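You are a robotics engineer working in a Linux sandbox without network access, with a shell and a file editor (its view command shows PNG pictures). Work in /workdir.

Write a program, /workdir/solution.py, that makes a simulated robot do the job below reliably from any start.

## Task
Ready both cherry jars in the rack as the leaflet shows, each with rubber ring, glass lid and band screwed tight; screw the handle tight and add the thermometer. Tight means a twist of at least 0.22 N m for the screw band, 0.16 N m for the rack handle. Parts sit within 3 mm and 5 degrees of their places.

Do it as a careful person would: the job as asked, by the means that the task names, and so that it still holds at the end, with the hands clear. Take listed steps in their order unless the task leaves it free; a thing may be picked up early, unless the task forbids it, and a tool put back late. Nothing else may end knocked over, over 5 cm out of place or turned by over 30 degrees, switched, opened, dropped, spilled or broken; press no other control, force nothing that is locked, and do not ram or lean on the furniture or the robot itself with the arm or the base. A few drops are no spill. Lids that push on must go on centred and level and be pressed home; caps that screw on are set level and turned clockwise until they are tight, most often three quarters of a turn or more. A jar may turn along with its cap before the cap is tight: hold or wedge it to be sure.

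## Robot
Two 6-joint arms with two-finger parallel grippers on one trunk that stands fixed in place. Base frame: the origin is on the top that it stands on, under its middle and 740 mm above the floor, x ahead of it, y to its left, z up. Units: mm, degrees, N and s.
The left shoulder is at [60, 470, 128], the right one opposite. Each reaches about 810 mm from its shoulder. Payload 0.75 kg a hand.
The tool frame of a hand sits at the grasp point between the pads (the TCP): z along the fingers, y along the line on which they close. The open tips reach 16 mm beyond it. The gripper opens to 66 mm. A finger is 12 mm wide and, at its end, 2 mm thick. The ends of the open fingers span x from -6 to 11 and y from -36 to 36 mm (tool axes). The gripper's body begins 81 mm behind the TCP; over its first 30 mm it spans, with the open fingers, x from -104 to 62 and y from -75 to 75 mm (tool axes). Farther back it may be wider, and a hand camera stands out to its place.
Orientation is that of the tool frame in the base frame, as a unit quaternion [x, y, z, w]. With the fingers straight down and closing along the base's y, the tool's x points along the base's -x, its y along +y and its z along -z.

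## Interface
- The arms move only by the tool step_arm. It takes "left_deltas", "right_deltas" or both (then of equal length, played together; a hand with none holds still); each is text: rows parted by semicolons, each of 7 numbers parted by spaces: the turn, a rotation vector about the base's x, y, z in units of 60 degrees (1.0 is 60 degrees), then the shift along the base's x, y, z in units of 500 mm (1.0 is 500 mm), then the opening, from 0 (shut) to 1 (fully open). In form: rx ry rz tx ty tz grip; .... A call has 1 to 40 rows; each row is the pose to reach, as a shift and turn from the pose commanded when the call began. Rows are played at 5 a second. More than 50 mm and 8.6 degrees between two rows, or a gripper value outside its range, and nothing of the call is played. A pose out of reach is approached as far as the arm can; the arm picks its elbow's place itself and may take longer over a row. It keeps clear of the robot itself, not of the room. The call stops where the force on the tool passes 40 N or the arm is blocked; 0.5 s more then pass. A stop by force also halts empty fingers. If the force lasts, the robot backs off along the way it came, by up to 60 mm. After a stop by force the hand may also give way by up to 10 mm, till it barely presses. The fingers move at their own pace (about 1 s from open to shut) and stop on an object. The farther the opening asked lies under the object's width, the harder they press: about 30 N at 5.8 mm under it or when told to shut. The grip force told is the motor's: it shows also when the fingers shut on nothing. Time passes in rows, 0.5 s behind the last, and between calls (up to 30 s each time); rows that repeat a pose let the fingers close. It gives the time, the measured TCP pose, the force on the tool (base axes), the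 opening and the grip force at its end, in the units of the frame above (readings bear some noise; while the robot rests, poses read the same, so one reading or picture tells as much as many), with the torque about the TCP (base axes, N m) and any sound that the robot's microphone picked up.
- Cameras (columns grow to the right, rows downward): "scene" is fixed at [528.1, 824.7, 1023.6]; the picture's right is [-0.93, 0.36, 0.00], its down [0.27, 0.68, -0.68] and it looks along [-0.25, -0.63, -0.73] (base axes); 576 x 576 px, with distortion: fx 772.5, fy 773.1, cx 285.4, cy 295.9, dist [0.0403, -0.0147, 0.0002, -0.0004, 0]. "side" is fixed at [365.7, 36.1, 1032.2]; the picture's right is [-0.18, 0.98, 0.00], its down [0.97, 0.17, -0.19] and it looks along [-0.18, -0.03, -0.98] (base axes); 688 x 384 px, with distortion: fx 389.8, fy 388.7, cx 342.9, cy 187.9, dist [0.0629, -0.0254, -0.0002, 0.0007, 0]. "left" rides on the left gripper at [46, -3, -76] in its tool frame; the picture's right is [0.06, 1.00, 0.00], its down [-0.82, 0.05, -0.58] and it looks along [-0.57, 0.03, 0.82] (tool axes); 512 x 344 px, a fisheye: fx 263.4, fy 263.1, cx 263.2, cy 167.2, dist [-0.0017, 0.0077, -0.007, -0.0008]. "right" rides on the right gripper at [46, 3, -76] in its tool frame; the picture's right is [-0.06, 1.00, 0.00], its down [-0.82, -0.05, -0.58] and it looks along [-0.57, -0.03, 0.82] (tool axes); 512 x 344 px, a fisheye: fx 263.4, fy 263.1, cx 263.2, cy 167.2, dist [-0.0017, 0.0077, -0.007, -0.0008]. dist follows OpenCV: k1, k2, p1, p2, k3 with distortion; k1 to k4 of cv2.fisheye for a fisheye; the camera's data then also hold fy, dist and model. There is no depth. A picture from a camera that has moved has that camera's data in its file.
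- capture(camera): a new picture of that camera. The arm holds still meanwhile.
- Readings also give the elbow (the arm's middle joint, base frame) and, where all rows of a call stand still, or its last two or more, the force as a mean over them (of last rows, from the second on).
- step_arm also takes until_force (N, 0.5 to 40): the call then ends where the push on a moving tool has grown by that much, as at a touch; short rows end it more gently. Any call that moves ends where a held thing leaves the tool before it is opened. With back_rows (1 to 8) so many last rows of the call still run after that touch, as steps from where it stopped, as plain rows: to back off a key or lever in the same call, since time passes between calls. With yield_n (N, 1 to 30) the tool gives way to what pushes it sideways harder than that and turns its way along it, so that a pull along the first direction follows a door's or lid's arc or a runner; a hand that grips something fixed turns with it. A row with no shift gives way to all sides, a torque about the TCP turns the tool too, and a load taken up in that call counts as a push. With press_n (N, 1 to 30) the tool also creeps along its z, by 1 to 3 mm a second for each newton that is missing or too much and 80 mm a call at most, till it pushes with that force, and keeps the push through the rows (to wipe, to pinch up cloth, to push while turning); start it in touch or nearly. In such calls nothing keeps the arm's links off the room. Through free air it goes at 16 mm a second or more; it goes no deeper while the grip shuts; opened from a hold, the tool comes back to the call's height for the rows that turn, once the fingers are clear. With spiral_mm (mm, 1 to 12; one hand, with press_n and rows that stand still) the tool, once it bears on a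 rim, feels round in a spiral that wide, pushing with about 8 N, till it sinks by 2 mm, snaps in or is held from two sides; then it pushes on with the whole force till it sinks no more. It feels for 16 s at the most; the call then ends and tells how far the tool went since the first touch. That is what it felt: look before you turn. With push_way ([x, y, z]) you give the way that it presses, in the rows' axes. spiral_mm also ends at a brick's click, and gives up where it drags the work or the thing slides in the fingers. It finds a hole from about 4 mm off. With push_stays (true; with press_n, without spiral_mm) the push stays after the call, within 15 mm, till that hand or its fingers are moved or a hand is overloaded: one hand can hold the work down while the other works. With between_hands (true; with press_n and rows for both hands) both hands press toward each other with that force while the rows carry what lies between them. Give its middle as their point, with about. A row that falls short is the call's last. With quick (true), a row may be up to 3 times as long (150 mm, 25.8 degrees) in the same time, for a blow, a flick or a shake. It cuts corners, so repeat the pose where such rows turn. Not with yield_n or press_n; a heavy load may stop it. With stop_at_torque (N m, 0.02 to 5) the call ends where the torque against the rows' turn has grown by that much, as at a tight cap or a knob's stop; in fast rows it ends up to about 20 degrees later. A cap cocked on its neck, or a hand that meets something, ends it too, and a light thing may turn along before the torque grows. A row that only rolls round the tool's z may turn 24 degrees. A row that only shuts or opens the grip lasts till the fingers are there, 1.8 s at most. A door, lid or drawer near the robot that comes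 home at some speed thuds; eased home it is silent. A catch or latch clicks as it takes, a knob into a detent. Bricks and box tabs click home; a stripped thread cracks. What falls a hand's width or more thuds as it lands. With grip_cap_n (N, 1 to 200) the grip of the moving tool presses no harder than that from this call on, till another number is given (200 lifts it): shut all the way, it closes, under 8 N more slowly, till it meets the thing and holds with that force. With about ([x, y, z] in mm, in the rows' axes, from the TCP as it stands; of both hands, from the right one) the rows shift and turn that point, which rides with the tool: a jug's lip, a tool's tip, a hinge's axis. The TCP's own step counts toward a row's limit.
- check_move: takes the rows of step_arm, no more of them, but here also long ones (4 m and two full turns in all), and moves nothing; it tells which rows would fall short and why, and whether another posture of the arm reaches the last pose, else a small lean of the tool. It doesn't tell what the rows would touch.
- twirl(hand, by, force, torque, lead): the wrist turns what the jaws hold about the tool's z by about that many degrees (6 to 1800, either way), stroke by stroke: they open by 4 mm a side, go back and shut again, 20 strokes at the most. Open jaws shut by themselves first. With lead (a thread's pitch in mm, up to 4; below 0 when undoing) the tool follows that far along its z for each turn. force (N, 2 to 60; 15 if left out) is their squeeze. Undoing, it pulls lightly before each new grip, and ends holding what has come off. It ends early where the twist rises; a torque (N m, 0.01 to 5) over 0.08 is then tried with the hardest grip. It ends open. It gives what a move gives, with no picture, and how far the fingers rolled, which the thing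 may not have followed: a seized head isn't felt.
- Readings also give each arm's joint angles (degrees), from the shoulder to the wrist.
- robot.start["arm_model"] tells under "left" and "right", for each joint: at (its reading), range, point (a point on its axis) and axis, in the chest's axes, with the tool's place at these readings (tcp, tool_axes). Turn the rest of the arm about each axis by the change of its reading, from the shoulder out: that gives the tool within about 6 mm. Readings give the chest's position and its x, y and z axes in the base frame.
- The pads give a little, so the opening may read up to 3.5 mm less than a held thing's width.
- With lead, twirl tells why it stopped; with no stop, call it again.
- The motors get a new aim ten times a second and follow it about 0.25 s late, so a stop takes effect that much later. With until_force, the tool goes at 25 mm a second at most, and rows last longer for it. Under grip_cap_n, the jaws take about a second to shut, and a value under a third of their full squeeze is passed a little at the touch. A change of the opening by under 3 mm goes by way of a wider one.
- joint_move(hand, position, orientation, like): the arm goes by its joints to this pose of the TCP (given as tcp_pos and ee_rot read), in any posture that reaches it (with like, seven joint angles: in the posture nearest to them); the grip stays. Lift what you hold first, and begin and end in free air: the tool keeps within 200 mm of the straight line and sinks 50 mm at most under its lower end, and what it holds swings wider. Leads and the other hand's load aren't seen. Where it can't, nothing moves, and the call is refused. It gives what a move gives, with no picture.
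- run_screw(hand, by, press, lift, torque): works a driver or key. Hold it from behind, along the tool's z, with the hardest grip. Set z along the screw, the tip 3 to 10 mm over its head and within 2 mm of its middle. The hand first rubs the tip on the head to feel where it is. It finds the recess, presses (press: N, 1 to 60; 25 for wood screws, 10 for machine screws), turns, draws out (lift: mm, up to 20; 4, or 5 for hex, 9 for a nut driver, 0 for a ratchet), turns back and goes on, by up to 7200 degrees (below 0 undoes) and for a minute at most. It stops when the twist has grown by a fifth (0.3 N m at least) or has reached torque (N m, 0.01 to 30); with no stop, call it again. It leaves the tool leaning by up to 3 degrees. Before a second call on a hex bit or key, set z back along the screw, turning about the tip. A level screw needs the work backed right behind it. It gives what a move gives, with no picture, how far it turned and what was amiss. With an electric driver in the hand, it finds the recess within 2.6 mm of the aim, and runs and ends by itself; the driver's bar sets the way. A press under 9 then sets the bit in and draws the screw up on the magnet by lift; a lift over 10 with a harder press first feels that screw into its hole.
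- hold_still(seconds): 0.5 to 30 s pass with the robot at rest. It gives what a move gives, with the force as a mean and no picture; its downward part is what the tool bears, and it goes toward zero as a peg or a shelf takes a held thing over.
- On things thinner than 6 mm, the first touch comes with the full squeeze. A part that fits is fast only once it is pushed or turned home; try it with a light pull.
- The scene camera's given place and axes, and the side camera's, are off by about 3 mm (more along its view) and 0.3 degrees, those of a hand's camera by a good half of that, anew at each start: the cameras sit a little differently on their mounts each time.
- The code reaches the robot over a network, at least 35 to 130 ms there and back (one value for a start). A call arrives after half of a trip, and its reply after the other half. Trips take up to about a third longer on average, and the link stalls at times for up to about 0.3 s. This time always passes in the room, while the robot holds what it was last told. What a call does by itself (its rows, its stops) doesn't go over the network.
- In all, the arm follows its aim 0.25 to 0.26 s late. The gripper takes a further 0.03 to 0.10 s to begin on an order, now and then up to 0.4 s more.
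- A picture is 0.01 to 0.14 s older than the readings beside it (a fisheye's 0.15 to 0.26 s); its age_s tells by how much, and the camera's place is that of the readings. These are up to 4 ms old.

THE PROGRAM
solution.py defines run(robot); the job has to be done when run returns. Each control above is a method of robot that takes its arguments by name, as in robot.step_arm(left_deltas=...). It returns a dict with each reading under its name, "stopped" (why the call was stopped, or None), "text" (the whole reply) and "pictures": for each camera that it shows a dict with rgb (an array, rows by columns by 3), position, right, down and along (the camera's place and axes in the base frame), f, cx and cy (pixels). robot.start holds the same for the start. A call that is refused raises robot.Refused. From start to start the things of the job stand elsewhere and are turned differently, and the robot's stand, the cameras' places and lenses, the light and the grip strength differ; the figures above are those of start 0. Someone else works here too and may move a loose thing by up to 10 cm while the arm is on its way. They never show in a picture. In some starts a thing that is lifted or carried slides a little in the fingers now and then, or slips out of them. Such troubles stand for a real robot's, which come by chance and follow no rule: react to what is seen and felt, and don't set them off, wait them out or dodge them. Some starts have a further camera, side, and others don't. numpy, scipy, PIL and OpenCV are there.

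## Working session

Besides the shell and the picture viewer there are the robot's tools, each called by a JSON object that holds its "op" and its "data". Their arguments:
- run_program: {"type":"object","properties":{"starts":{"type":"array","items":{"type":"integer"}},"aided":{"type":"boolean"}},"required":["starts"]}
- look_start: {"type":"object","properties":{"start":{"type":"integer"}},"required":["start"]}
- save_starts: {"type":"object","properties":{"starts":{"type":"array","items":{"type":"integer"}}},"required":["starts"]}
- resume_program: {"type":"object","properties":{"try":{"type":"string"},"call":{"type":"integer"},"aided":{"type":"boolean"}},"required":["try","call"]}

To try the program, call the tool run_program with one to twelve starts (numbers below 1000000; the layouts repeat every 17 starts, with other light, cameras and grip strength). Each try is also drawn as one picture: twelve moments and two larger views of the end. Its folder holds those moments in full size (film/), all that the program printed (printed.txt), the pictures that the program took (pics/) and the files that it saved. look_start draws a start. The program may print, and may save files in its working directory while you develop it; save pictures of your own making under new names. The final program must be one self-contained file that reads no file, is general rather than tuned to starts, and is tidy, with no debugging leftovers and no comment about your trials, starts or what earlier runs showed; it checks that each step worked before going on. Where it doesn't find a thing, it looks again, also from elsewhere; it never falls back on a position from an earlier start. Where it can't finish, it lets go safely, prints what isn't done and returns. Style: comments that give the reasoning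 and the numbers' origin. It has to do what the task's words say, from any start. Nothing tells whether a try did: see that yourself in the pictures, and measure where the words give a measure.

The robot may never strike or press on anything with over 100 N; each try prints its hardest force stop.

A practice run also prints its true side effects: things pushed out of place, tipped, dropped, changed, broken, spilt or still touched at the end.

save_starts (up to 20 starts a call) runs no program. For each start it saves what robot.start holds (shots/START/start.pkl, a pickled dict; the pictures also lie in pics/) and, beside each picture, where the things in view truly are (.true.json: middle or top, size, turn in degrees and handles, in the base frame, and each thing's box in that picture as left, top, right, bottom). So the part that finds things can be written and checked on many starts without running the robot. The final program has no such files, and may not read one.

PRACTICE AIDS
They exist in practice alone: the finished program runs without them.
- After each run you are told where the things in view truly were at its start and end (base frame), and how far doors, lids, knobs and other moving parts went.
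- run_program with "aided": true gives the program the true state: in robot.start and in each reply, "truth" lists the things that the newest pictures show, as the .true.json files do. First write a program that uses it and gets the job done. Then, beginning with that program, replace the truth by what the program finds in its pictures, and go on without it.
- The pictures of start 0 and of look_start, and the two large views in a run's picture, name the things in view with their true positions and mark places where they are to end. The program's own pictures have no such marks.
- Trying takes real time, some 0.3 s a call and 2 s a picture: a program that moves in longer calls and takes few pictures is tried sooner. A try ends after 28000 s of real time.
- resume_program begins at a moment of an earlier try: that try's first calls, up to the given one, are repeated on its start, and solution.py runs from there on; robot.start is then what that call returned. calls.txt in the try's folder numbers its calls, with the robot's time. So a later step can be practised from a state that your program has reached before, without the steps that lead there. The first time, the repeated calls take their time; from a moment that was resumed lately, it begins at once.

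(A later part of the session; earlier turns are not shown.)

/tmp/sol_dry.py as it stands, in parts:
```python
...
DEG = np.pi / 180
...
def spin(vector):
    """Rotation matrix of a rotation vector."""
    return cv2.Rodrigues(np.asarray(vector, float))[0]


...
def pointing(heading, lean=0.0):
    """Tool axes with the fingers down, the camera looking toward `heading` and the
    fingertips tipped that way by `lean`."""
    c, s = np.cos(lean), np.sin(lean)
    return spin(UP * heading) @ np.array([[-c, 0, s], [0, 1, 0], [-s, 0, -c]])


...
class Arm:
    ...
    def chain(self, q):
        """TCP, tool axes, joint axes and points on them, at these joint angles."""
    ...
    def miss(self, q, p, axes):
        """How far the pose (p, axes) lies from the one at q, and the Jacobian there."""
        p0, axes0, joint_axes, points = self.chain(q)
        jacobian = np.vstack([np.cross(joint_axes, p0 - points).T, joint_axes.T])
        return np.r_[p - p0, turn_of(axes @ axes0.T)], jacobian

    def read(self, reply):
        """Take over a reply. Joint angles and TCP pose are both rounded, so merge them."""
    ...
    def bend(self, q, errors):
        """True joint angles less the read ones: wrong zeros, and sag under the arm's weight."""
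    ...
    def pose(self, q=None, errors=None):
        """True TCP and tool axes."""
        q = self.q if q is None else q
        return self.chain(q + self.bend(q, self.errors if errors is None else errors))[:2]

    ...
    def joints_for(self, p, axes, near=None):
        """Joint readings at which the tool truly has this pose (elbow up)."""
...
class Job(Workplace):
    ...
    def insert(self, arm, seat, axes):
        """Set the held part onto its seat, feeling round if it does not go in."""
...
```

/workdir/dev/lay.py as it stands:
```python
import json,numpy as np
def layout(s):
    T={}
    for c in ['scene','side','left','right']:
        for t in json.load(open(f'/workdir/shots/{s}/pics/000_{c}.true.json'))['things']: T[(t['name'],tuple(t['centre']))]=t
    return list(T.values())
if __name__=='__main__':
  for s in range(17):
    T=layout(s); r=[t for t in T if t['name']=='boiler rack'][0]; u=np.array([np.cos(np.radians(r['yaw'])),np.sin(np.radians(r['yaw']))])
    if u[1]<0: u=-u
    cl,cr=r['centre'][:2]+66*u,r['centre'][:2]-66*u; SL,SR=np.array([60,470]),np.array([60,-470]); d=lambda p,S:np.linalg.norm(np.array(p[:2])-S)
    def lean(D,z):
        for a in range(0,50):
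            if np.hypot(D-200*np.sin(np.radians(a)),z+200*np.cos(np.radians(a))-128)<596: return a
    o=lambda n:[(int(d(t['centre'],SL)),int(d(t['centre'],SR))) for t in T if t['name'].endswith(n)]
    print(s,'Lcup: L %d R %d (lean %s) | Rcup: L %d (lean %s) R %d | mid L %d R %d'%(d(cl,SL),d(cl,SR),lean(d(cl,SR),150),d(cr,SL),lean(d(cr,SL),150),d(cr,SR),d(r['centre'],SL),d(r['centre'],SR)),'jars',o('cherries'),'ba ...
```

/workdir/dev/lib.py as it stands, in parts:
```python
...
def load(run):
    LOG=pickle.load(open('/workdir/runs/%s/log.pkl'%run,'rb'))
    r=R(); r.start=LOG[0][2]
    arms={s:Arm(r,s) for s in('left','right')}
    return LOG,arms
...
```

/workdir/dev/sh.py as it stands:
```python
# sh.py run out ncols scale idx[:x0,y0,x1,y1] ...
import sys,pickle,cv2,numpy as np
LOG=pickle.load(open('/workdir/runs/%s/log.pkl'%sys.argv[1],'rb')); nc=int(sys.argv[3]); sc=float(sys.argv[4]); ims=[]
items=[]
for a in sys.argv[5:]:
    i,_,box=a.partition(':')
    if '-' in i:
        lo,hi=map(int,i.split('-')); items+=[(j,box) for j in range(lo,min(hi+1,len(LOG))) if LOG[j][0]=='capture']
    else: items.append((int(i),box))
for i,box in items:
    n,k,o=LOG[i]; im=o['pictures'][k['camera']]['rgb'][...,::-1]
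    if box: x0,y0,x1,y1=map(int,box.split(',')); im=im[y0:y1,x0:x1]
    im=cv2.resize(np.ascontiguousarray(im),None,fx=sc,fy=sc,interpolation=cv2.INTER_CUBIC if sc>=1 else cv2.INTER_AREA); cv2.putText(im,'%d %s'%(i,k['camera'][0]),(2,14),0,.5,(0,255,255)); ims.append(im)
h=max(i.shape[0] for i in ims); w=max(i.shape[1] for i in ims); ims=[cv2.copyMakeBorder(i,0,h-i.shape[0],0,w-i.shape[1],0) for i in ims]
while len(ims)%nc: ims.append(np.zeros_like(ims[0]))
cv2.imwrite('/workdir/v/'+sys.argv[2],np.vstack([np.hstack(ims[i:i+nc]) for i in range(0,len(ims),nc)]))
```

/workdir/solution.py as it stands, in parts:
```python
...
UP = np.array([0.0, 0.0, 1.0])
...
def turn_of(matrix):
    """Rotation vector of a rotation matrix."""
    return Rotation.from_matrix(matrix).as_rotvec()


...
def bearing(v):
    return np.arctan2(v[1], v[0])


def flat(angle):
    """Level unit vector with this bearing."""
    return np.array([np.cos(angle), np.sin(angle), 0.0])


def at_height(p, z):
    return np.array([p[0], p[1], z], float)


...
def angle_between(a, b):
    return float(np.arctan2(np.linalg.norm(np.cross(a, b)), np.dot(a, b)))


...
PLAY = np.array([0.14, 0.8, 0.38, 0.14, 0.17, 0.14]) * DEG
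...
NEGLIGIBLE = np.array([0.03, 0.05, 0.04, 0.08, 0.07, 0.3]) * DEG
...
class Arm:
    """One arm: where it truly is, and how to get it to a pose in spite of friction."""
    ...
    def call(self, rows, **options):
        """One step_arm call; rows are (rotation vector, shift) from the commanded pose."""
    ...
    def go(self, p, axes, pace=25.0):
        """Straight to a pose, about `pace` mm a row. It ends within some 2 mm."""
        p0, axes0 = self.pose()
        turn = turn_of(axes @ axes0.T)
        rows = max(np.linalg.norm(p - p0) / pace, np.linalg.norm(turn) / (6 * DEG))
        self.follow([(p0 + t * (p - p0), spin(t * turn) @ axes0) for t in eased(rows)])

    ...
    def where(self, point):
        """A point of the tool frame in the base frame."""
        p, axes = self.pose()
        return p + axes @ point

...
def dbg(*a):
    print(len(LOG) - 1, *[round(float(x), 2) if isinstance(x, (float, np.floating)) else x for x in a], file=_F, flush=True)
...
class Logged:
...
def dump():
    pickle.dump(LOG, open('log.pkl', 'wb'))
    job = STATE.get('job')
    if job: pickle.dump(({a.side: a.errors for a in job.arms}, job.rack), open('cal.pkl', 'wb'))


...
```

```bash
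cd /workdir; cat > dev/track.py <<'E'
import sys; sys.path.insert(0,'/workdir/dev')
from lib import *
LOG,arms=load(sys.argv[1])
C={}
for s,a in arms.items():
    p,R=a.chain(a.q)[:2]; print(s,p,R.round(4).tolist()); C[s]=[np.array([350,p[1].round(),255.]),pointing(0)]
last={}
for i,(n,k,o) in enumerate(LOG[1:482],1):
    if n!='step_arm': continue
    for s,a in arms.items():
        a.read(o)
        if s+'_deltas' in k:
            rows=k[s+'_deltas'].split(';'); v=np.array(rows[-1].split(),float)
            C[s][0]=C[s][0]+v[3:6]*500; C[s][1]=spin(v[:3]*60*DEG)@C[s][1]
            qc=a.joints_for(*C[s],a.q)
            if len(rows)>8 and i%3==0 or o['stopped']: print(i,s[0],len(rows),'q',(a.q/DEG).round(0),'cmd-q',(qc-a.q)/DEG,'dp',C[s][0]-a.chain(a.q)[0],o['stopped'])
E
python3 dev/track.py 009_start2; python3 - <<'E'
import sys; sys.path.insert(0,'/workdir/dev')
from lay import *
for s in range(17):
    T=layout(s); r=[t for t in T if t['name']=='boiler rack'][0]
    g=lambda n:[t['centre'][:2] for t in T if t['name']==n]
    print(s,r['centre'][:2],r['yaw'],'hd',g('rack handle'),'th',g('bottling thermometer'),'leaf',[(t['centre'],t['yaw']) for t in T if t['name']=='leaflet'],'board',g('ring board'))
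E
```

```text
left [324.9  140.53 252.92] [[-1.0, 0.0026, -0.0069], [0.0025, 0.9999, 0.0098], [0.0069, 0.0097, -0.9999]]
right [ 330.76 -126.3   253.01] [[-1.0, -0.0002, -0.0072], [-0.0002, 0.9999, -0.01], [0.0072, -0.01, -0.9999]]
3 l 18 q [76. -3. 94.  0. 86. -0.] cmd-q [-3.61  1.73 -1.98  0.06 -0.62 -3.93] dp [25.01 -5.66  0.19] None
6 l 15 q [ 63.  26.  54.  11. 100. -79.] cmd-q [-2.7   2.5  -4.13 -0.07  0.7  -2.52] dp [27.06 -1.27  0.09] None
9 l 11 q [ 73.  21.  62.  -4. 101. -33.] cmd-q [-2.75  2.04 -3.07 -0.7   0.16 -2.64] dp [26.29 -2.34 -0.72] None
12 l 11 q [ 74. -17. 108.  -0.  68.  -0.] cmd-q [-4.55  0.46 -0.48  1.22 -1.22 -4.51] dp [24.12  0.94  1.88] None
15 l 11 q [ 77.  22.  63.   2. 101.  33.] cmd-q [-3.15  1.61 -2.51 -0.15  0.68 -2.46] dp [26.46 -1.33 -0.15] None
18 l 11 q [ 86.  24.  58. -11.  97.  80.] cmd-q [-3.07  0.51 -1.05  0.24 -0.54 -2.67] dp [25.09 -1.15  1.15] None
21 l 21 q [ 63.  23.  56.  -5. 116. -22.] cmd-q [-2.72  3.07 -4.92 -1.28  1.08 -3.19] dp [27.2  -0.14 -0.41] None
87 r 21 q [ 31. -28. 113.  -4.  94.  -5.] cmd-q [-2.61  2.52 -1.33 -0.32 -2.02 -2.05] dp [19.29 -1.92 -2.61] None
93 l 9 q [ 70.  11.  93.   4.  64. -28.] cmd-q [-2.99 -0.21 -1.5   0.35 -0.41 -2.63] dp [24.34 -0.19 10.96] None
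102 l 9 q [81. 24. 68. -7. 86. 65.] cmd-q [-3.22  1.52 -2.7   0.43  0.57 -2.65] dp [26.75 -2.76  1.28] None
108 r 21 q [73. 22. 73. -3. 86.  4.] cmd-q [-1.97  1.57 -2.25 -0.29  0.03 -2.31] dp [19.    3.57 -1.18] None
138 r 10 q [77. 42. 41. -3. 99.  3.] cmd-q [-1.78  2.46 -5.3  -0.43  1.91 -2.09] dp [19.7   3.64  4.1 ] None
168 r 10 q [77. 37. 47. -3. 93.  3.] cmd-q [-1.96  1.65 -3.14 -0.14  0.5  -2.03] dp [20.35  3.04  1.34] None
297 r 13 q [72. 12. 89. -2. 80.  3.] cmd-q [-2.23  2.07 -2.89 -0.35  0.4  -2.87] dp [20.38  5.65 -0.21] None
324 l 21 q [73. 20. 77. -2. 78.  1.] cmd-q [-2.9   2.01 -3.18 -0.04  0.33 -3.12] dp [27.15 -4.05  0.67] None
351 l 10 q [57. 23. 72. -1. 79. -1.] cmd-q [-2.43  0.82 -5.02  0.01  0.98 -2.22] dp [26.39 -1.31 20.98] None
402 l 12 q [73. 17. 80. -2. 83. -1.] cmd-q [-2.85  2.1  -3.26 -0.4   0.51 -2.97] dp [26.28 -4.51  0.6 ] None
432 l 15 q [ 60.  -9. 113.  -7.  70.  34.] cmd-q [-4.37  1.61 -2.05  0.35 -1.09 -3.92] dp [26.94  2.18  2.3 ] None
450 l 16 q [77. 43. 37. -2. 93. -1.] cmd-q [-2.29  2.75 -5.44 -0.09  1.91 -1.95] dp [24.38 -2.21  2.09] None
0 [141.0, 35.0] 78.0 hd [[42.0, 233.0]] th [[18.0, 310.0]] leaf [] board [[266.0, -222.0]]
1 [197.0, 2.0] 59.0 hd [[20.0, 110.0]] th [[3.0, 188.0]] leaf [] board [[270.0, -243.0]]
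2 [186.0, -18.0] 91.0 hd [[37.0, 234.0]] th [[61.0, 310.0]] leaf [] board [[293.0, -253.0]]
3 [184.0, -26.0] 88.0 hd [[52.0, 132.0]] th [[16.0, 203.0]] leaf [] board [[321.0, -261.0]]
4 [213.0, -14.0] 76.0 hd [[8.0, 136.0]] th [[36.0, 211.0]] leaf [] board [[326.0, -265.0]]
5 [160.0, 5.0] -73.0 hd [[235.0, -217.0]] th [[217.0, -295.0]] leaf [([474.0, -104.0, 133.0], -91.0)] board [[38.0, 240.0]]
6 [135.0, 9.0] 80.0 hd [[95.0, 210.0]] th [[74.0, 287.0]] leaf [] board [[287.0, -179.0]]
7 [152.0, -67.0] 84.0 hd [[52.0, 183.0]] th [[27.0, 258.0]] leaf [] board [[251.0, -340.0]]
8 [174.0, 10.0] 83.0 hd [[32.0, 187.0]] th [[39.0, 267.0]] leaf [] board [[306.0, -243.0]]
9 [171.0, -10.0] -82.0 hd [[277.0, -181.0]] th [[293.0, -259.0]] leaf [([478.0, 100.0, 133.0], -86.0)] board [[29.0, 208.0]]
10 [157.0, -40.0] -75.0 hd [[255.0, -233.0]] th [[289.0, -305.0]] leaf [([480.0, -2.0, 133.0], -82.0)] board []
11 [171.0, 46.0] 89.0 hd [[0.0, 141.0]] th [[43.0, 208.0]] leaf [] board [[247.0, -173.0]]
12 [165.0, 2.0] -66.0 hd [[206.0, -198.0]] th [[247.0, -266.0]] leaf [([463.0, 88.0, 133.0], -98.0)] board [[14.0, 296.0]]
13 [190.0, 110.0] 71.0 hd [[50.0, 189.0]] th [[39.0, 268.0]] leaf [] board [[291.0, -207.0]]
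14 [211.0, 12.0] 60.0 hd [[38.0, 144.0]] th [[13.0, 220.0]] leaf [] board [[261.0, -244.0]]
15 [179.0, -45.0] 61.0 hd [[19.0, 186.0]] th [[-7.0, 261.0]] leaf [] board [[287.0, -292.0]]
16 [137.0, 45.0] 95.0 hd [[-3.0, 180.0]] th [[-12.0, 260.0]] leaf [] board [[211.0, -246.0]]
```

```bash
cd /workdir; sed -i 's/C\[s\]=\[np.array(\[350,p\[1\].round(),255.\]),pointing(0)\]/C[s]=[p+[0,0,2],pointing(0)]/; s/len(rows)>8 and i%3==0/len(rows)>3 and i%4==0/' dev/track.py; python3 dev/track.py 009_start2 | cut -c1-150; python3 - <<'E'
import sys; sys.path.insert(0,'/workdir/dev')
from lay import *
for s in (5,9,10,12):
    print([t for t in layout(s) if t['name']=='leaflet'])
import pickle
L=pickle.load(open('/workdir/runs/009_start2/log.pkl','rb'))
print({str({k:v for k,v in t.items() if k!='box'}) for n,k,o in L for t in (o.get('truth') or []) if t['name']=='leaflet'})
E
cat runs/009_start2/printed.txt | head -30; ls shots
```

```text
left [324.9  140.53 252.92] [[-1.0, 0.0026, -0.0069], [0.0025, 0.9999, 0.0098], [0.0069, 0.0097, -0.9999]]
right [ 330.76 -126.3   253.01] [[-1.0, -0.0002, -0.0072], [-0.0002, 0.9999, -0.01], [0.0072, -0.01, -0.9999]]
12 l 11 q [ 74. -17. 108.  -0.  68.  -0.] cmd-q [ 0.59 -0.9   0.76 -0.83 -1.09  1.07] dp [-0.98  0.47  1.81] None
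28 l 8 q [ 61. -25. 112.  -9. 106. -31.] cmd-q [ 0.66 -1.11  1.45 -0.41 -0.98  0.97] dp [-1.97  2.48 -3.51] None
44 r 11 q [76. 15. 72.  4. 98. 33.] cmd-q [-0.05  0.41 -0.16 -0.13 -0.22 -0.27] dp [ 1.23  1.7  -2.24] None
56 r 14 q [ 64.  22.  57. -11. 115. -27.] cmd-q [ 0.16 -0.05  0.39 -0.7  -0.85  0.41] dp [ 1.94  1.14 -1.52] None
68 r 7 q [ 73.   2.  86.  -7. 107. -15.] cmd-q [ 0.06  0.2   0.12 -0.36 -0.67 -0.11] dp [ 1.6   1.93 -2.08] None
80 r 7 q [ 68.   5. 101.   5.  62. -26.] cmd-q [ 0.1  -1.5   0.61 -0.41 -1.4   0.2 ] dp [1.1  0.89 8.39] None
88 r 6 q [  8. -29. 110.  -4. 100.   9.] cmd-q [ 0.4   0.58  0.27 -0.45 -0.81  1.12] dp [ 3.56  0.29 -3.31] None
96 l 7 q [76. 27. 68. -2. 86. -1.] cmd-q [ 0.28  0.53 -0.98 -0.43 -0.02  0.48] dp [ 0.13 -4.17  0.61] None
108 r 21 q [73. 22. 73. -3. 86.  4.] cmd-q [ 0.26  0.27 -0.19 -0.26 -0.61 -0.06] dp [-0.24  3.26 -1.17] None
112 r 15 q [ 83. -18. 113.  -3.  85.   3.] cmd-q [ 0.46 -0.95  0.75 -0.31 -0.78  0.38] dp [-1.2  -1.32  0.47] None
136 r 6 q [ 55. -26. 128.  -2.  79.   2.] cmd-q [ 0.5  -0.68 -0.21 -0.58 -0.86  0.85] dp [2.15 2.92 3.72] None
168 r 10 q [77. 37. 47. -3. 93.  3.] cmd-q [ 0.05 -0.01 -0.2  -0.27 -0.67  0.04] dp [1.11 2.73 1.35] None
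172 r 7 q [72. 12. 90. -3. 79.  3.] cmd-q [-0.11 -1.74  0.82 -0.26 -1.29  0.26] dp [ 1.62 -0.4   8.29] None
192 r 5 q [ 87.   1. 111.  -3.  70.   3.] cmd-q [ 0.05 -1.56 -0.47 -0.38 -0.69  0.34] dp [ 1.15  4.99 11.59] None
224 r 10 q [72. 12. 91. -3. 76.  3.] cmd-q [ 0.09 -1.63 -0.41 -0.46 -0.35  0.41] dp [ 1.62  2.17 14.1 ] None
228 r 7 q [77. 40. 45. -3. 95.  3.] cmd-q [ 0.27  0.3  -0.62 -0.46 -0.13  0.06] dp [-0.34  2.61  0.48] None
232 r 15 q [ 47.   1. 102.  -3.  77.   3.] cmd-q [ 0.1  -1.39  0.87 -0.47 -1.38  0.42] dp [ 0.7  -0.62  4.34] None
236 r 7 q [ 47.   9. 114.  -3.  58.  39.] cmd-q [ 0.11  1.3  -0.17 -0.4  -0.63  0.97] dp [ 1.39  0.84 -7.33] None
248 r 16 q [76. 41. 42. -2. 98.  3.] cmd-q [ 0.25  0.38 -0.92 -0.33  0.09 -0.09] dp [-0.62  2.67  1.18] None
252 r 5 q [77. 42. 43. -4. 98.  3.] cmd-q [ 0.23  0.43 -0.36 -0.44 -0.15  0.45] dp [-0.27  1.82 -2.13] None
276 r 7 q [72. 12. 88. -2. 81.  3.] cmd-q [ 0.05 -1.66  0.5  -0.36 -0.9   0.39] dp [ 0.8  -0.26  9.45] None
296 r 9 q [ 40. -11. 116.  -3.  76.  32.] cmd-q [-0.15 -0.71 -0.43  0.16 -0.57 -0.  ] dp [2.94 2.16 5.8 ] None
324 l 21 q [73. 20. 77. -2. 78.  1.] cmd-q [ 0.07  0.47 -0.78 -0.37 -0.44 -0.07] dp [ 2.05 -4.53  0.6 ] None
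352 l 12 q [77. 41. 41. -1. 90. -1.] cmd-q [ 0.23 -0.02 -0.57 -0.33 -0.14  0.26] dp [-0.69 -2.25  3.57] None
400 l 5 q [ 46.  19. 102.  -1.  61.  -1.] cmd-q [ 0.27 -1.36 -0.96 -0.4  -0.49  0.62] dp [ 6.13 -7.36 14.11] None
424 l 6 q [74. 18. 83. -1. 80. -1.] cmd-q [ 0.09 -1.58 -0.82 -0.36 -0.31  0.35] dp [ 1.74 -3.83 16.46] None
428 l 7 q [77. 43. 40. -1. 90. -1.] cmd-q [ 0.19  0.54 -1.34 -0.35  0.05  0.14] dp [ 0.22 -3.81  2.17] None
432 l 15 q [ 60.  -9. 113.  -7.  70.  34.] cmd-q [-0.34 -0.83  0.51 -0.2  -0.73  0.25] dp [1.84 1.71 2.22] None
436 l 8 q [ 54.  -1. 127.   2.  48. -14.] cmd-q [ 0.1   1.24  0.05 -0.26 -1.16  0.32] dp [ 1.36 -1.61 -6.76] None
448 l 5 q [ 54.   0. 127.   2.  46. -15.] cmd-q [ 0.38 -0.87 -0.59 -0.84 -0.86  1.26] dp [ 4.65 -6.44  8.06] None
[{'name': 'leaflet', 'centre': [474.0, -104.0, 133.0], 'size': [420.0, 193.0, 265.0], 'yaw': -91.0, 'tilt': 0, 'foot_top_z': [0.0, 265.0], 'box': [174, 74, 481, 301]}]
[{'name': 'leaflet', 'centre': [478.0, 100.0, 133.0], 'size': [420.0, 193.0, 265.0], 'yaw': -86.0, 'tilt': 0, 'foot_top_z': [0.0, 265.0], 'box': [308, 69, 549, 349]}]
[{'name': 'leaflet', 'centre': [480.0, -2.0, 133.0], 'size': [420.0, 193.0, 265.0], 'yaw': -82.0, 'tilt': 0, 'foot_top_z': [0.0, 265.0], 'box': [267, 65, 504, 318]}]
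[{'name': 'leaflet', 'centre': [463.0, 88.0, 133.0], 'size': [420.0, 193.0, 265.0], 'yaw': -98.0, 'tilt': 0, 'foot_top_z': [0.0, 265.0], 'box': [229, 40, 508, 339]}]
{"{'name': 'leaflet', 'centre': [-174.0, -33.0, 133.0], 'size': [420.0, 193.0, 265.0], 'yaw': 88.0, 'tilt': 0, 'foot_top_z': [0.0, 265.0]}"}
Traceback (most recent call last):
  File "solution.py", line 1253, in run
    job.work()
    ~~~~~~~~^^
  File "solution.py", line 1229, in work
    self.move(arm, seat + 48 * UP - axes @ hold_for(kind, lean_of(axes)).foot, axes)
    ~~~~~~~~~^^^^^^^^^^^^^^^^^^^^^^^^^^^^^^^^^^^^^^^^^^^^^^^^^^^^^^^^^^^^^^^^^^^^^^^
  File "solution.py", line 930, in move
    travel(arm, p, axes, self.obstacles(), least_height)
    ~~~~~~^^^^^^^^^^^^^^^^^^^^^^^^^^^^^^^^^^^^^^^^^^^^^^
  File "solution.py", line 843, in travel
    legs = route(arm, p, axes, cloud, pace, least_height)
  File "solution.py", line 836, in route
    raise Trouble("the %s arm finds no free way" % arm.side)
<run_path>.Trouble: the left arm finds no free way
0
1
10
11
12
13
14
15
16
2
3
4
5
6
7
8
9
```

```bash
cd /workdir; cat > dev/track2.py <<'E'
import sys; sys.path.insert(0,'/workdir/dev')
from lib import *
LOG,arms=load('009_start2'); L2=pickle.load(open('/workdir/runs/011_start2/log.pkl','rb'))
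ALL=LOG[1:482]+L2[1:]
a=arms['right']; s='right'; p0,R0=a.chain(a.q)[:2]
for name,Rc in (('down',pointing(0)),('read',R0)):
  print(name); p=p0.copy()
  for i,(n,k,o) in enumerate(ALL,1):
    if n!='step_arm': continue
    a.read(o)
    if s+'_deltas' in k:
        rows=k[s+'_deltas'].split(';'); v=np.array(rows[-1].split(),float)
        p=p+v[3:6]*500; Rc=spin(v[:3]*60*DEG)@Rc
        if 481+21<=i<=481+46 and i%2:
            qc=a.joints_for(p,Rc,a.q); print(i-481,'q',a.q/DEG,'cmd-q',(qc-a.q)/DEG,a.torque@a.pose()[1][:,2])
E
python3 dev/track2.py | cut -c1-150
```

```text
down
22 q [ 71.9   12.63  94.07  -2.4   74.49 -97.29] cmd-q [ 0.02  0.17  1.3  -0.23 -2.18  0.22] 0.025308197686698886
24 q [ 72.09  12.62  94.13  -2.78  74.41 -77.4 ] cmd-q [ 0.13  0.25  1.16 -0.48 -1.96  0.8 ] -0.04042262964526727
26 q [ 72.39  12.59  94.18  -3.39  74.39 -56.79] cmd-q [ 0.09  0.49  0.84 -0.42 -1.54  0.6 ] -0.050927795027814554
28 q [ 72.4   12.62  94.15  -3.41  74.56 -46.92] cmd-q [ 0.18  0.6   0.67 -0.62 -1.43  0.89] 0.010811215848270076
30 q [ 72.67  12.69  94.11  -3.71  75.12 -26.6 ] cmd-q [ 0.06  0.88  0.24 -0.61 -1.3   0.78] -0.05593504532154787
32 q [ 72.61  12.9   93.98  -3.65  75.27 -16.32] cmd-q [ 0.16  1.73  0.8  -0.27 -1.12  0.54] -0.0008709316960509118
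34 q [72.64 13.34 93.7  -3.53 75.78  3.6 ] cmd-q [ 0.12  1.68  0.54 -0.36 -0.86  0.59] -0.07138966795780283
36 q [72.62 13.52 93.51 -3.3  76.01 23.17] cmd-q [ 0.04  1.88  0.2  -0.36 -0.37  0.84] -0.10671990900898023
38 q [72.55 13.71 93.29 -3.11 76.27 33.2 ] cmd-q [ 0.01  1.84  0.2  -0.37 -0.32  0.67] -0.02532754351869963
40 q [72.47 13.9  93.09 -2.8  76.51 53.1 ] cmd-q [-0.13  1.89  0.03 -0.2  -0.07  0.41] -0.0738763747956442
42 q [72.3  14.1  92.92 -2.4  76.62 62.9 ] cmd-q [-0.09  2.65  0.8   0.14 -0.09  0.41] -0.05565372197857736
44 q [72.27 14.79 92.91 -2.03 76.63 82.89] cmd-q [-0.35  2.03  0.71  0.35  0.02 -0.02] -0.08130461238887622
46 q [ 71.96  14.92  92.88  -1.4   76.69 102.31] cmd-q [-0.33  1.82  0.83  0.31 -0.17  0.14] -0.053498155155727534
read
22 q [ 71.9   12.63  94.07  -2.4   74.49 -97.29] cmd-q [ 0.19 -0.21  1.86 -0.59 -2.97  0.49] 0.025308197686698886
24 q [ 72.09  12.62  94.13  -2.78  74.41 -77.4 ] cmd-q [ 0.39 -0.03  1.59 -1.05 -2.55  1.23] -0.04042262964526727
26 q [ 72.39  12.59  94.18  -3.39  74.39 -56.79] cmd-q [ 0.41  0.33  1.09 -1.11 -1.86  1.12] -0.050927795027814554
28 q [ 72.4   12.62  94.15  -3.41  74.56 -46.92] cmd-q [ 0.52  0.52  0.82 -1.34 -1.6   1.43] 0.010811215848270076
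30 q [ 72.67  12.69  94.11  -3.71  75.12 -26.6 ] cmd-q [ 0.4   0.96  0.17 -1.32 -1.16  1.3 ] -0.05593504532154787
32 q [ 72.61  12.9   93.98  -3.65  75.27 -16.32] cmd-q [ 0.48  1.89  0.62 -0.94 -0.83  1.03] -0.0008709316960509118
34 q [72.64 13.34 93.7  -3.53 75.78  3.6 ] cmd-q [ 0.38  1.97  0.16 -0.9  -0.3   0.97] -0.07138966795780283
36 q [72.62 13.52 93.51 -3.3  76.01 23.17] cmd-q [ 0.21  2.27 -0.32 -0.71  0.39  1.08] -0.10671990900898023
38 q [72.55 13.71 93.29 -3.11 76.27 33.2 ] cmd-q [ 0.13  2.26 -0.38 -0.61  0.5   0.82] -0.02532754351869963
40 q [72.47 13.9  93.09 -2.8  76.51 53.1 ] cmd-q [-0.12  2.35 -0.6  -0.21  0.81  0.4 ] -0.0738763747956442
42 q [72.3  14.1  92.92 -2.4  76.62 62.9 ] cmd-q [-0.14  3.1   0.19  0.24  0.78  0.32] -0.05565372197857736
44 q [72.27 14.79 92.91 -2.03 76.63 82.89] cmd-q [-0.5   2.43  0.16  0.68  0.79 -0.26] -0.08130461238887622
46 q [ 71.96  14.92  92.88  -1.4   76.69 102.31] cmd-q [-0.57  2.13  0.41  0.82  0.42 -0.23] -0.053498155155727534
```

```bash
cd /workdir; cat > dev/track3.py <<'E'
import sys; sys.path.insert(0,'/workdir/dev')
from lib import *
def data(run,upto):
  LOG,arms=load(run)
  for s,a in arms.items():
    p=a.chain(a.q)[0].copy(); p00=p.copy(); Rc=pointing(0); A=[];b=[]
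    qprev=a.q
    for i,(n,k,o) in enumerate(LOG[1:upto],1):
        if n not in('step_arm','capture'): break
        if n!='step_arm': continue
        if o['stopped']: break
        a.read(o)
        if s+'_deltas' not in k: continue
        rows=[np.array(r.split(),float) for r in k[s+'_deltas'].split(';')]; v=rows[-1]; v2=rows[max(len(rows)-3,0)]
        q2=a.joints_for(p+v2[3:6]*500,spin(v2[:3]*60*DEG)@Rc,a.q)
        p=p+v[3:6]*500; Rc=spin(v[:3]*60*DEG)@Rc
        qc=a.joints_for(p,Rc,a.q); way=np.sign(qc-q2); ok=(abs(a.q-qprev)>2*DEG)&(way==np.sign(a.q-qprev))&(abs(qc-q2)>.2*DEG); qprev=a.q
        if len(rows)<5 or (i>104 and run[:3]=='009'): continue
        J=a.miss(qc,p,Rc)[1]; Ji=np.linalg.inv(J)
        g=np.zeros((6,3))
        for m in range(3):
            e=np.zeros(15); e[6+m]=1; g[:,m]=a.bend(a.q,e)
        for j in np.nonzero(ok)[0]:
            A.append(np.r_[-Ji[j,:3]/DEG,-(Ji[j,3:]@Rc),np.eye(6)[j]*way[j],g[j]]); b.append((qc-a.q)[j]/DEG)
    if len(b)<40: continue
    A=np.array(A);b=np.array(b); x=np.linalg.lstsq(A,b,rcond=None)[0]; r=A@x-b
    print(run,s,len(b),'p0',p00,'dp',x[:3],'E',x[3:6],'play',x[6:12],'sag',x[12:],'rms',np.array([r[A[:,6+j]!=0].std() for j in range(6)]))
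for run in sorted(os.listdir('/workdir/runs')):
    if os.path.exists('/workdir/runs/%s/log.pkl'%run) and run[:3] not in('010','011'): data(run,481)
E
python3 dev/track3.py 2>&1 | cut -c1-260
```

```text
005_start2 left 135 p0 [324.9  140.53 252.92] dp [-0.78  1.1   8.09] E [ 0.49 -0.32  0.12] play [0.18 0.98 0.68 0.2  0.34 0.33] sag [-0.21 -0.1  -0.47] rms [0.18 0.32 0.3  0.17 0.28 0.24]
005_start2 right 136 p0 [ 330.76 -126.3   253.01] dp [-1.   -1.79  7.48] E [-0.38 -0.11  0.  ] play [0.24 0.91 0.48 0.22 0.22 0.29] sag [-0.19 -0.07 -0.56] rms [0.14 0.23 0.22 0.08 0.15 0.2 ]
005_start9 left 133 p0 [340.93  96.24 252.22] dp [-0.98  1.57  9.27] E [ 0.39 -0.13 -0.  ] play [0.22 0.91 0.51 0.23 0.26 0.27] sag [-0.19 -0.08 -1.99] rms [0.16 0.25 0.27 0.1  0.19 0.22]
005_start9 right 138 p0 [ 305.48 -178.48  253.75] dp [-0.45 -2.02  5.97] E [-0.36 -0.07 -0.  ] play [0.2  0.98 0.59 0.17 0.3  0.33] sag [-0.2  -0.05 -0.12] rms [0.2  0.26 0.28 0.16 0.16 0.22]
007_start2 left 166 p0 [324.9  140.53 252.92] dp [-0.81  2.2   7.02] E [ 0.33 -0.2   0.04] play [0.21 1.02 0.6  0.29 0.39 0.42] sag [-0.22 -0.03 -0.93] rms [0.17 0.22 0.25 0.18 0.18 0.27]
007_start2 right 84 p0 [ 330.76 -126.3   253.01] dp [1.85 0.06 9.55] E [-0.29 -0.46  0.02] play [0.1  0.62 0.5  0.42 0.25 0.28] sag [-0.06 -0.26 -0.56] rms [0.16 0.1  0.14 0.26 0.12 0.23]
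009_start2 left 89 p0 [324.9  140.53 252.92] dp [-1.04  0.53  8.33] E [ 0.44 -0.39  0.19] play [0.23 1.03 0.58 0.14 0.28 0.28] sag [-0.19 -0.14 -0.3 ] rms [0.15 0.19 0.22 0.1  0.17 0.15]
009_start2 right 91 p0 [ 330.76 -126.3   253.01] dp [-0.72 -0.65  9.02] E [-0.4  -0.35 -0.03] play [0.22 1.01 0.59 0.1  0.38 0.23] sag [-0.19 -0.13  0.13] rms [0.18 0.22 0.2  0.16 0.16 0.18]
```

```bash
cd /workdir; python3 dev/sh.py 009_start2 a.png 4 1.5 171:130,60,400,300 251:130,60,400,300 274:130,60,400,300 355:130,60,400,300 380:130,60,400,300 427:130,60,400,300 453:130,60,400,300 516:130,60,400,300; tail -22 runs/009_start2/dev.txt | grep -v lower | cut -c1-250; grep -n "=====\|in hand\|inspect\|tube" runs/009_start2/dev.txt | tail -8 | cut -c1-200
```

```text
678 inserted rack handle [-1.01  2.12  6.04] ([186.0, -11.0, 99.0], [17.0, 180.0], 0, 92.0)
678 before screw r rack [186, -11, 22] y91.0 t0 | erries [187, -79, 61] y-25.0 t0 | r ring [187, -79, 106] y36.0 t0 | ss lid [187, -78, 114] y-3.0 t0 | erries [184, 55, 61] y15.0 t0 | r ring [185, 55, 106] y11.0 t0 | ss lid [185, 55, 114] y-91.0 t0 |
679 TEXT None ['fingers rolled: 158.0', 'strokes: 5']
679 twirl que: [0.02, -0.02, -0.01]
right_opening: 65.8
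right_finger_force: 0.1
right_joint angles: [6.2, -29.5, 0.0, 109.9, -2.2, 99.7, 8.1]
right_elbow: [-36.0, -479.8, 418.2]
chest position: [-0.1, -0.0, 128.0]
chest axes: [[1.0, 0.0, 0.0], [0.0, 1.0, 0.0], [0.0, 0.0, 1.0]]
fingers rolled: 158.0
strokes: 5 [188.01 -14.28  17.6 ] r rack [186, -10, 22] y91.0 t0 | erries [188, -77, 61] y-25.0 t0 | r ring [187, -77, 106] y36.0 t0 | ss lid [188, -76, 114] y-3.0 t0 | erries [185, 56, 61] y15.0 t0 | r ring [186, 56, 106] y11.0 t0 | ss lid [186, 56,
680 TEXT the force on the tool changed by as much as was asked; the commanded pose is now the measured one ['stopped: the force on the tool changed by as much as was asked; the commanded pose is now the measured one', 'fingers rolled: 2.0', 'strokes:
680 twirl 0, 109.9, -2.2, 99.7, 8.1]
right_elbow: [-36.0, -479.8, 418.2]
chest position: [-0.1, -0.0, 128.0]
chest axes: [[1.0, 0.0, 0.0], [0.0, 1.0, 0.0], [0.0, 0.0, 1.0]]
stopped: the force on the tool changed by as much as was asked; the commanded pose is now the measured one
fingers rolled: 2.0
strokes: 2 [187.6  -10.85  37.47] r rack [186, -10, 22] y91.0 t0 | erries [188, -77, 61] y-25.0 t0 | r ring [187, -77, 106] y36.0 t0 | ss lid [188, -76, 114] y-3.0 t0 | erries [185, 56, 61] y15.0 t0 | r ring [185, 56, 106] y11.0 t0 | ss lid [185, 56,
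685 inspect rack handle [188.2   -8.28  19.1 ] 0.54 ('off', array([3.5, 0.2, 1.6]), [17.0, 180.0], 'tilt', 0)
685 ===== thermometer left [232.19 -16.22   8.  ] -190.49 0.0
370:570 in hand [ 5.24 -0.54 21.06] [ 2.13 -0.45 -1.19] top [ 2.12 -0.41 -1.19] tilt 0.74 0.02 ('off', array([1.4, 6.1, 1.8]), [112.0, 178.0], 'tilt', 34)
389:592 in hand [ 5.35 -0.3  19.84] [ 0.11  0.24 -1.22] top [ 0.05  0.26 -1.22] tilt 0.37 0.06 ('off', array([1.1, 6. , 2.4]), [108.0, 179.0], 'tilt', 42)
444:632 inspect screw band [184.03  53.63  98.77] 0.21 ('off', array([132.9,  -3.7,  98.9]), [0.0, 29.0], 'tilt', 0)
445:632 ===== rack handle left [190.2  -16.98  11.  ] -75.02 0.0
446:635 tube [0.54 1.59 0.01] 1.0
459:659 in hand [ -0.56   1.34 153.25] [-0.15  1.34 -0.92] top [ 0.02 -0.21 -0.91] tilt 0.61 0.77 ('off', array([ 4.3, -0.1, -0. ]), [36.0, 199.0], 'tilt', 0)
497:685 inspect rack handle [188.2   -8.28  19.1 ] 0.54 ('off', array([3.5, 0.2, 1.6]), [17.0, 180.0], 'tilt', 0)
498:685 ===== thermometer left [232.19 -16.22   8.  ] -190.49 0.0
```

View /workdir/v/a.png

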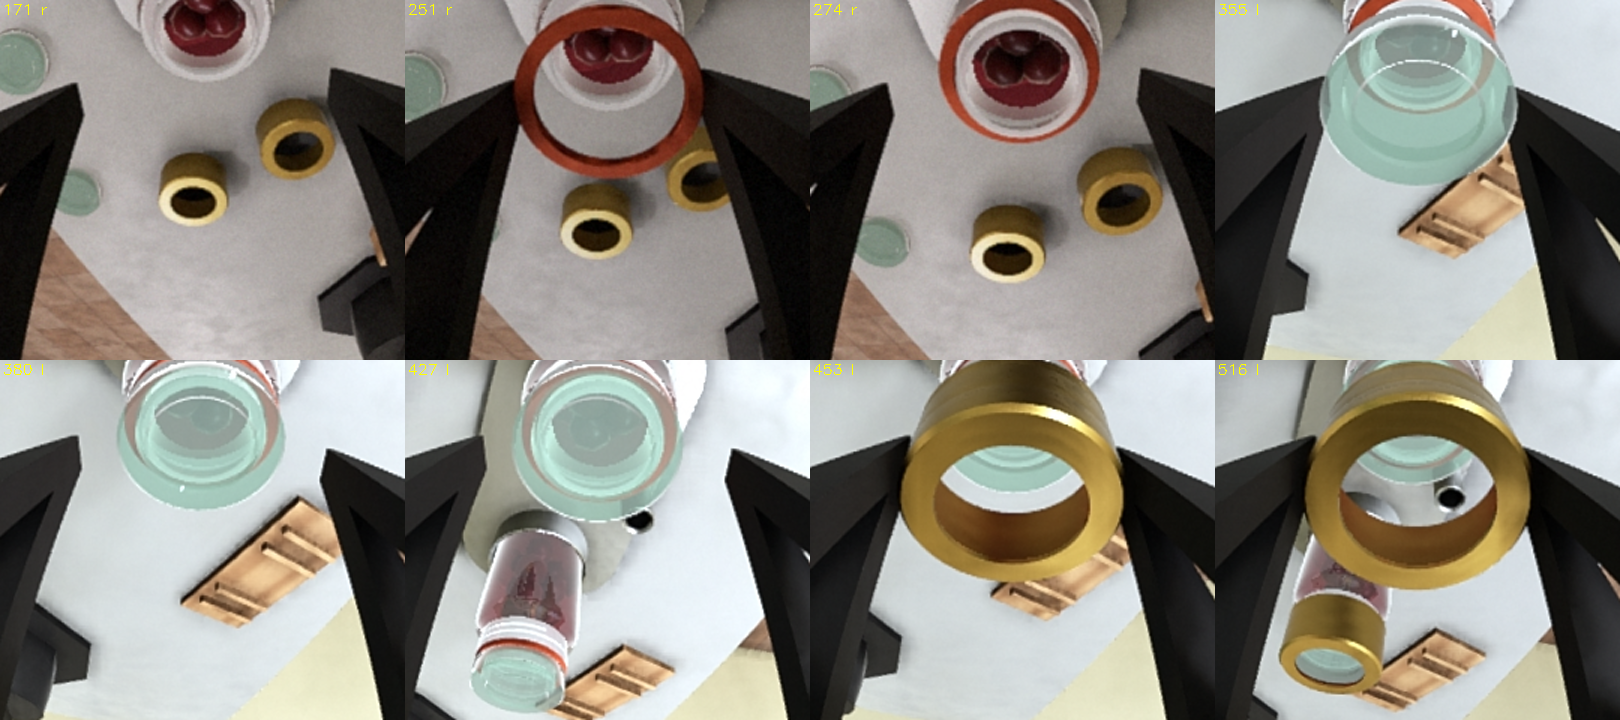

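```bash
cd /workdir; cat > src/x5.py <<'E'

def jnudge(arm, dq, jump):
    """joint-space step; jump: which joints cross their play at once"""
    before = arm.q
    way = np.sign(dq) * (abs(dq) > NEGLIGIBLE)
    lead = np.where(jump & (way != 0), way * np.maximum(PLAY, way * arm.lead), arm.lead)
    c0 = before + arm.lead; c1 = before + dq + lead
    p0, a0 = arm.chain(c0)[:2]; p1, a1 = arm.chain(c1)[:2]
    arm.call([(turn_of(a1 @ a0.T), p1 - p0)] * 2)
    arm.lead = np.clip(c1 - arm.q, -2 * PLAY, 2 * PLAY)
def descend(arm, mode, point, goal, axes, step=3.0):
    out = []
    for _ in range(16):
        p, tool = arm.pose(); now = p + tool @ point; left = now[2] - goal[2]
        radial = flat(bearing(now - arm.shoulder)); e = now - goal
        out.append((left, e @ radial, e @ np.cross(UP, radial), angle_between(tool[:, 2], axes[:, 2]) / DEG))
        if left < 0.6: break
        down = min(step, 1.1 * left)
        aside = at_height(goal - now, 0)
        _, _, ja, jp = arm.chain(arm.q)
        J = np.vstack([np.cross(ja, now - jp).T, ja.T])
        fall = np.linalg.solve(J, np.r_[-down * UP, 0, 0, 0])
        if mode == 0:
            a = 0.8 * aside; al = a @ radial; a += radial * (np.clip(al, -0.35 * down, 0.35 * down) - al)
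            jnudge(arm, np.linalg.solve(J, np.r_[a - down * UP, 0, 0, 0]), np.zeros(6, bool))
        elif mode in (1, 2):
            w = np.linalg.lstsq(J[:2, 3:5], (0.8 if mode == 1 else 0.7) * aside[:2], rcond=None)[0]
            jnudge(arm, fall + np.r_[0, 0, 0, w, 0], np.array([0, 0, 0, 1, 1, 0], bool) & (mode == 2))
        else:
            wanted = np.r_[0.7 * aside - down * UP, 0.2 * turn_of(axes @ tool.T)]
            dq = np.linalg.solve(J, wanted)
            free = np.array([mode == 3, dq[1] * fall[1] > 0, dq[2] * fall[2] > 0, 1, 1, 0], bool)
            W = np.array([1, 1, 1, 40, 40, 0.])
            dq = np.zeros(6); dq[free] = np.linalg.lstsq(J[:, free] * W[:, None], wanted * W, rcond=None)[0]
            jnudge(arm, dq, np.ones(6, bool))
    return np.array(out)
def run(robot):
    robot = Logged(robot)
    try:
        arm = Arm(robot, 'right'); L = Arm(robot, 'left')
        L.go(np.array([260, 450, 260.]), pointing(0))
        res = []
        rng = np.random.default_rng(int(robot.start['left_tcp_pos'][1] * 10))
        for D, lean, roll, hold in ((400, 0, 0, 12), (470, 0, 50, 12), (530, 0, 0, 12), (600, 16, -30, 12), (440, 0, -70, 150)):
            for mode in rng.permutation(5):
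                b = 35 * DEG; axes = pointing(b + roll * DEG, lean * DEG); point = np.array([0, 0, hold * 1.0])
                tcp = at_height(arm.shoulder + D * flat(b), 140 if hold < 100 else 190)
                away = at_height(arm.shoulder + rng.uniform(330, 420) * flat(b + rng.choice([-1, 1]) * 0.2), tcp[2] + 45)
                if not res: arm.go(at_height(away, 260), axes)
                arm.go(away, axes)
                goal = tcp + axes @ point
                arm.go(tcp + 25 * UP, axes)
                arm.go(tcp + 19 * UP + rng.normal(0, 0.7, 3) * [1, 1, 0], axes, 4.0)
                o = descend(arm, mode, point, goal, axes); res.append((D, mode, o))
                dbg(D, mode, ' | '.join('%.1f %.1f %.1f' % tuple(r[:3]) for r in o), 'tilt', o[-1, 3])
        pickle.dump(res, open('res.pkl', 'wb'))
    except Exception:
        traceback.print_exc()
E
cat src/{a_head,b_arm,c_view,d_calib,e_parts,f_plan,dev_log,x5}.py > solution.py; python3 - <<'E'
import sys; sys.path.insert(0,'/workdir/dev')
from lay import *
import numpy as np
S=np.array([60,-470]); 
for s in range(17):
    T=layout(s); m=[]
    for t in T:
        if t['foot_top_z'][1]>100 and t['name']!='leaflet':
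            m.append(min(np.linalg.norm(S+D*np.array([np.cos(b),np.sin(b)])-t['centre'][:2]) for D in (330,400,470,530,600) for b in np.radians([23,35,47])))
    print(s,int(min(m)),end='; ')
E
```

```text
0 143; 1 125; 2 126; 3 138; 4 133; 5 51; 6 178; 7 159; 8 114; 9 31; 10 30; 11 157; 12 53; 13 121; 14 185; 15 156; 16 239; 
```

{"op": "run_program", "data": {"starts": [0,14,16,6], "aided": true}}

```text
start 0: the program ran to its end; ended at 297 s after 219 calls; force stops 0; side effects: none; picture: runs/012_start0/film.png
truly, at the start (base frame, mm): boiler rack middle [141.0, 35.0, 22.0], turned 78.0 degrees; open jar of cherries middle [-9.0, -143.0, 53.0], turned 71.0 degrees; rubber ring middle [256.0, -261.0, 18.0], turned 76.0 degrees; glass lid middle [289.0, 174.0, 6.0], turned 100.0 degrees; open jar of cherries middle [149.0, -274.0, 53.0], turned 89.0 degrees; rubber ring middle [276.0, -184.0, 18.0], turned 76.0 degrees; glass lid middle [210.0, 298.0, 6.0], turned 101.0 degrees; bottling thermometer middle [18.0, 310.0, 82.0], turned 107.0 degrees; screw band middle [214.0, 210.0, 14.0], turned 86.0 degrees; screw band middle [136.0, 287.0, 14.0], turned 84.0 degrees; rack handle middle [42.0, 233.0, 88.0], turned 107.0 degrees; ring board middle [266.0, -222.0, 8.0], turned 76.0 degrees; handle holder middle [30.0, 271.0, 20.0], turned 107.0 degrees
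truly, at the end (base frame, mm): boiler rack middle [141.0, 35.0, 22.0], turned 78.0 degrees; open jar of cherries middle [-9.0, -143.0, 53.0], turned 71.0 degrees; rubber ring middle [256.0, -261.0, 18.0], turned 76.0 degrees; glass lid middle [289.0, 174.0, 6.0], turned 100.0 degrees; open jar of cherries middle [149.0, -274.0, 53.0], turned 89.0 degrees; rubber ring middle [276.0, -184.0, 18.0], turned 76.0 degrees; glass lid middle [210.0, 298.0, 6.0], turned 101.0 degrees; bottling thermometer middle [18.0, 310.0, 82.0], turned 107.0 degrees; screw band middle [214.0, 210.0, 14.0], turned 86.0 degrees; screw band middle [136.0, 287.0, 14.0], turned 84.0 degrees; rack handle middle [42.0, 233.0, 88.0], turned 107.0 degrees; ring board middle [266.0, -222.0, 8.0], turned 76.0 degrees; handle holder middle [30.0, 271.0, 20.0], turned 107.0 degrees

start 14: the program ran to its end; ended at 304 s after 214 calls; force stops 0; side effects: none; picture: runs/012_start14/film.png
truly, at the start (base frame, mm): boiler rack middle [211.0, 12.0, 22.0], turned 60.0 degrees; open jar of cherries middle [102.0, -197.0, 53.0], turned 80.0 degrees; rubber ring middle [271.0, -283.0, 18.0], turned 104.0 degrees; glass lid middle [298.0, 190.0, 6.0], turned 99.0 degrees; open jar of cherries middle [27.0, -309.0, 53.0], turned 74.0 degrees; rubber ring middle [251.0, -205.0, 18.0], turned 104.0 degrees; glass lid middle [309.0, 285.0, 6.0], turned 96.0 degrees; bottling thermometer middle [13.0, 220.0, 82.0], turned 109.0 degrees; screw band middle [150.0, 183.0, 14.0], turned 98.0 degrees; screw band middle [140.0, 268.0, 14.0], turned 89.0 degrees; rack handle middle [38.0, 144.0, 88.0], turned 109.0 degrees; ring board middle [261.0, -244.0, 8.0], turned 104.0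 degrees; handle holder middle [26.0, 182.0, 20.0], turned 109.0 degrees
truly, at the end (base frame, mm): boiler rack middle [211.0, 12.0, 22.0], turned 60.0 degrees; open jar of cherries middle [102.0, -197.0, 53.0], turned 80.0 degrees; rubber ring middle [271.0, -283.0, 18.0], turned 104.0 degrees; glass lid middle [298.0, 190.0, 6.0], turned 99.0 degrees; open jar of cherries middle [27.0, -309.0, 53.0], turned 74.0 degrees; rubber ring middle [251.0, -205.0, 18.0], turned 104.0 degrees; glass lid middle [309.0, 285.0, 6.0], turned 96.0 degrees; bottling thermometer middle [13.0, 220.0, 82.0], turned 109.0 degrees; screw band middle [150.0, 183.0, 14.0], turned 98.0 degrees; screw band middle [140.0, 268.0, 14.0], turned 89.0 degrees; rack handle middle [38.0, 144.0, 88.0], turned 109.0 degrees; ring board middle [261.0, -244.0, 8.0], turned 104.0 degrees; handle holder middle [26.0, 182.0, 20.0], turned 109.0 degrees

start 16: the program ran to its end; ended at 305 s after 231 calls; force stops 0; side effects: none; picture: runs/012_start16/film.png
truly, at the start (base frame, mm): boiler rack middle [137.0, 45.0, 22.0], turned 95.0 degrees; open jar of cherries middle [60.0, -127.0, 53.0], turned 111.0 degrees; rubber ring middle [224.0, -284.0, 18.0], turned 109.0 degrees; glass lid middle [293.0, 229.0, 6.0], turned 82.0 degrees; open jar of cherries middle [49.0, -268.0, 53.0], turned 83.0 degrees; rubber ring middle [198.0, -209.0, 18.0], turned 109.0 degrees; glass lid middle [207.0, 337.0, 6.0], turned 92.0 degrees; bottling thermometer middle [-12.0, 260.0, 82.0], turned 96.0 degrees; screw band middle [145.0, 208.0, 14.0], turned 99.0 degrees; screw band middle [83.0, 322.0, 14.0], turned 106.0 degrees; rack handle middle [-3.0, 180.0, 88.0],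 turned 96.0 degrees; ring board middle [211.0, -246.0, 8.0], turned 109.0 degrees; handle holder middle [-7.0, 220.0, 20.0], turned 96.0 degrees
truly, at the end (base frame, mm): boiler rack middle [137.0, 45.0, 22.0], turned 95.0 degrees; open jar of cherries middle [60.0, -127.0, 53.0], turned 111.0 degrees; rubber ring middle [224.0, -284.0, 18.0], turned 109.0 degrees; glass lid middle [293.0, 229.0, 6.0], turned 82.0 degrees; open jar of cherries middle [49.0, -268.0, 53.0], turned 83.0 degrees; rubber ring middle [198.0, -209.0, 18.0], turned 109.0 degrees; glass lid middle [207.0, 337.0, 6.0], turned 92.0 degrees; bottling thermometer middle [-12.0, 260.0, 82.0], turned 96.0 degrees; screw band middle [145.0, 208.0, 14.0], turned 99.0 degrees; screw band middle [83.0, 322.0, 14.0], turned 106.0 degrees; rack handle middle [-3.0, 180.0, 88.0], turned 96.0 degrees; ring board middle [211.0, -246.0, 8.0], turned 109.0 degrees; handle holder middle [-7.0, 220.0, 20.0], turned 96.0 degrees

start 6: the program ran to its end; ended at 294 s after 216 calls; force stops 0; side effects: none; picture: runs/012_start6/film.png
truly, at the start (base frame, mm): boiler rack middle [135.0, 9.0, 22.0], turned 80.0 degrees; open jar of cherries middle [115.0, -174.0, 53.0], turned 68.0 degrees; rubber ring middle [293.0, -219.0, 18.0], turned 98.0 degrees; glass lid middle [308.0, 43.0, 6.0], turned 66.0 degrees; open jar of cherries middle [132.0, -336.0, 53.0], turned 109.0 degrees; rubber ring middle [282.0, -140.0, 18.0], turned 98.0 degrees; glass lid middle [336.0, 235.0, 6.0], turned 86.0 degrees; bottling thermometer middle [74.0, 287.0, 82.0], turned 105.0 degrees; screw band middle [178.0, 188.0, 14.0], turned 86.0 degrees; screw band middle [247.0, 278.0, 14.0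], turned 106.0 degrees; rack handle middle [95.0, 210.0, 88.0], turned 105.0 degrees; ring board middle [287.0, -179.0, 8.0], turned 98.0 degrees; handle holder middle [85.0, 248.0, 20.0], turned 105.0 degrees
truly, at the end (base frame, mm): boiler rack middle [135.0, 9.0, 22.0], turned 80.0 degrees; open jar of cherries middle [115.0, -174.0, 53.0], turned 68.0 degrees; rubber ring middle [293.0, -219.0, 18.0], turned 98.0 degrees; glass lid middle [308.0, 43.0, 6.0], turned 66.0 degrees; open jar of cherries middle [132.0, -336.0, 53.0], turned 109.0 degrees; rubber ring middle [282.0, -140.0, 18.0], turned 98.0 degrees; glass lid middle [336.0, 235.0, 6.0], turned 86.0 degrees; bottling thermometer middle [74.0, 287.0, 82.0], turned 105.0 degrees; screw band middle [178.0, 188.0, 14.0], turned 86.0 degrees; screw band middle [247.0, 278.0, 14.0], turned 106.0 degrees; rack handle middle [95.0, 210.0, 88.0], turned 105.0 degrees; ring board middle [287.0, -179.0, 8.0], turned 98.0 degrees; handle holder middle [85.0, 248.0, 20.0], turned 105.0 degrees
```

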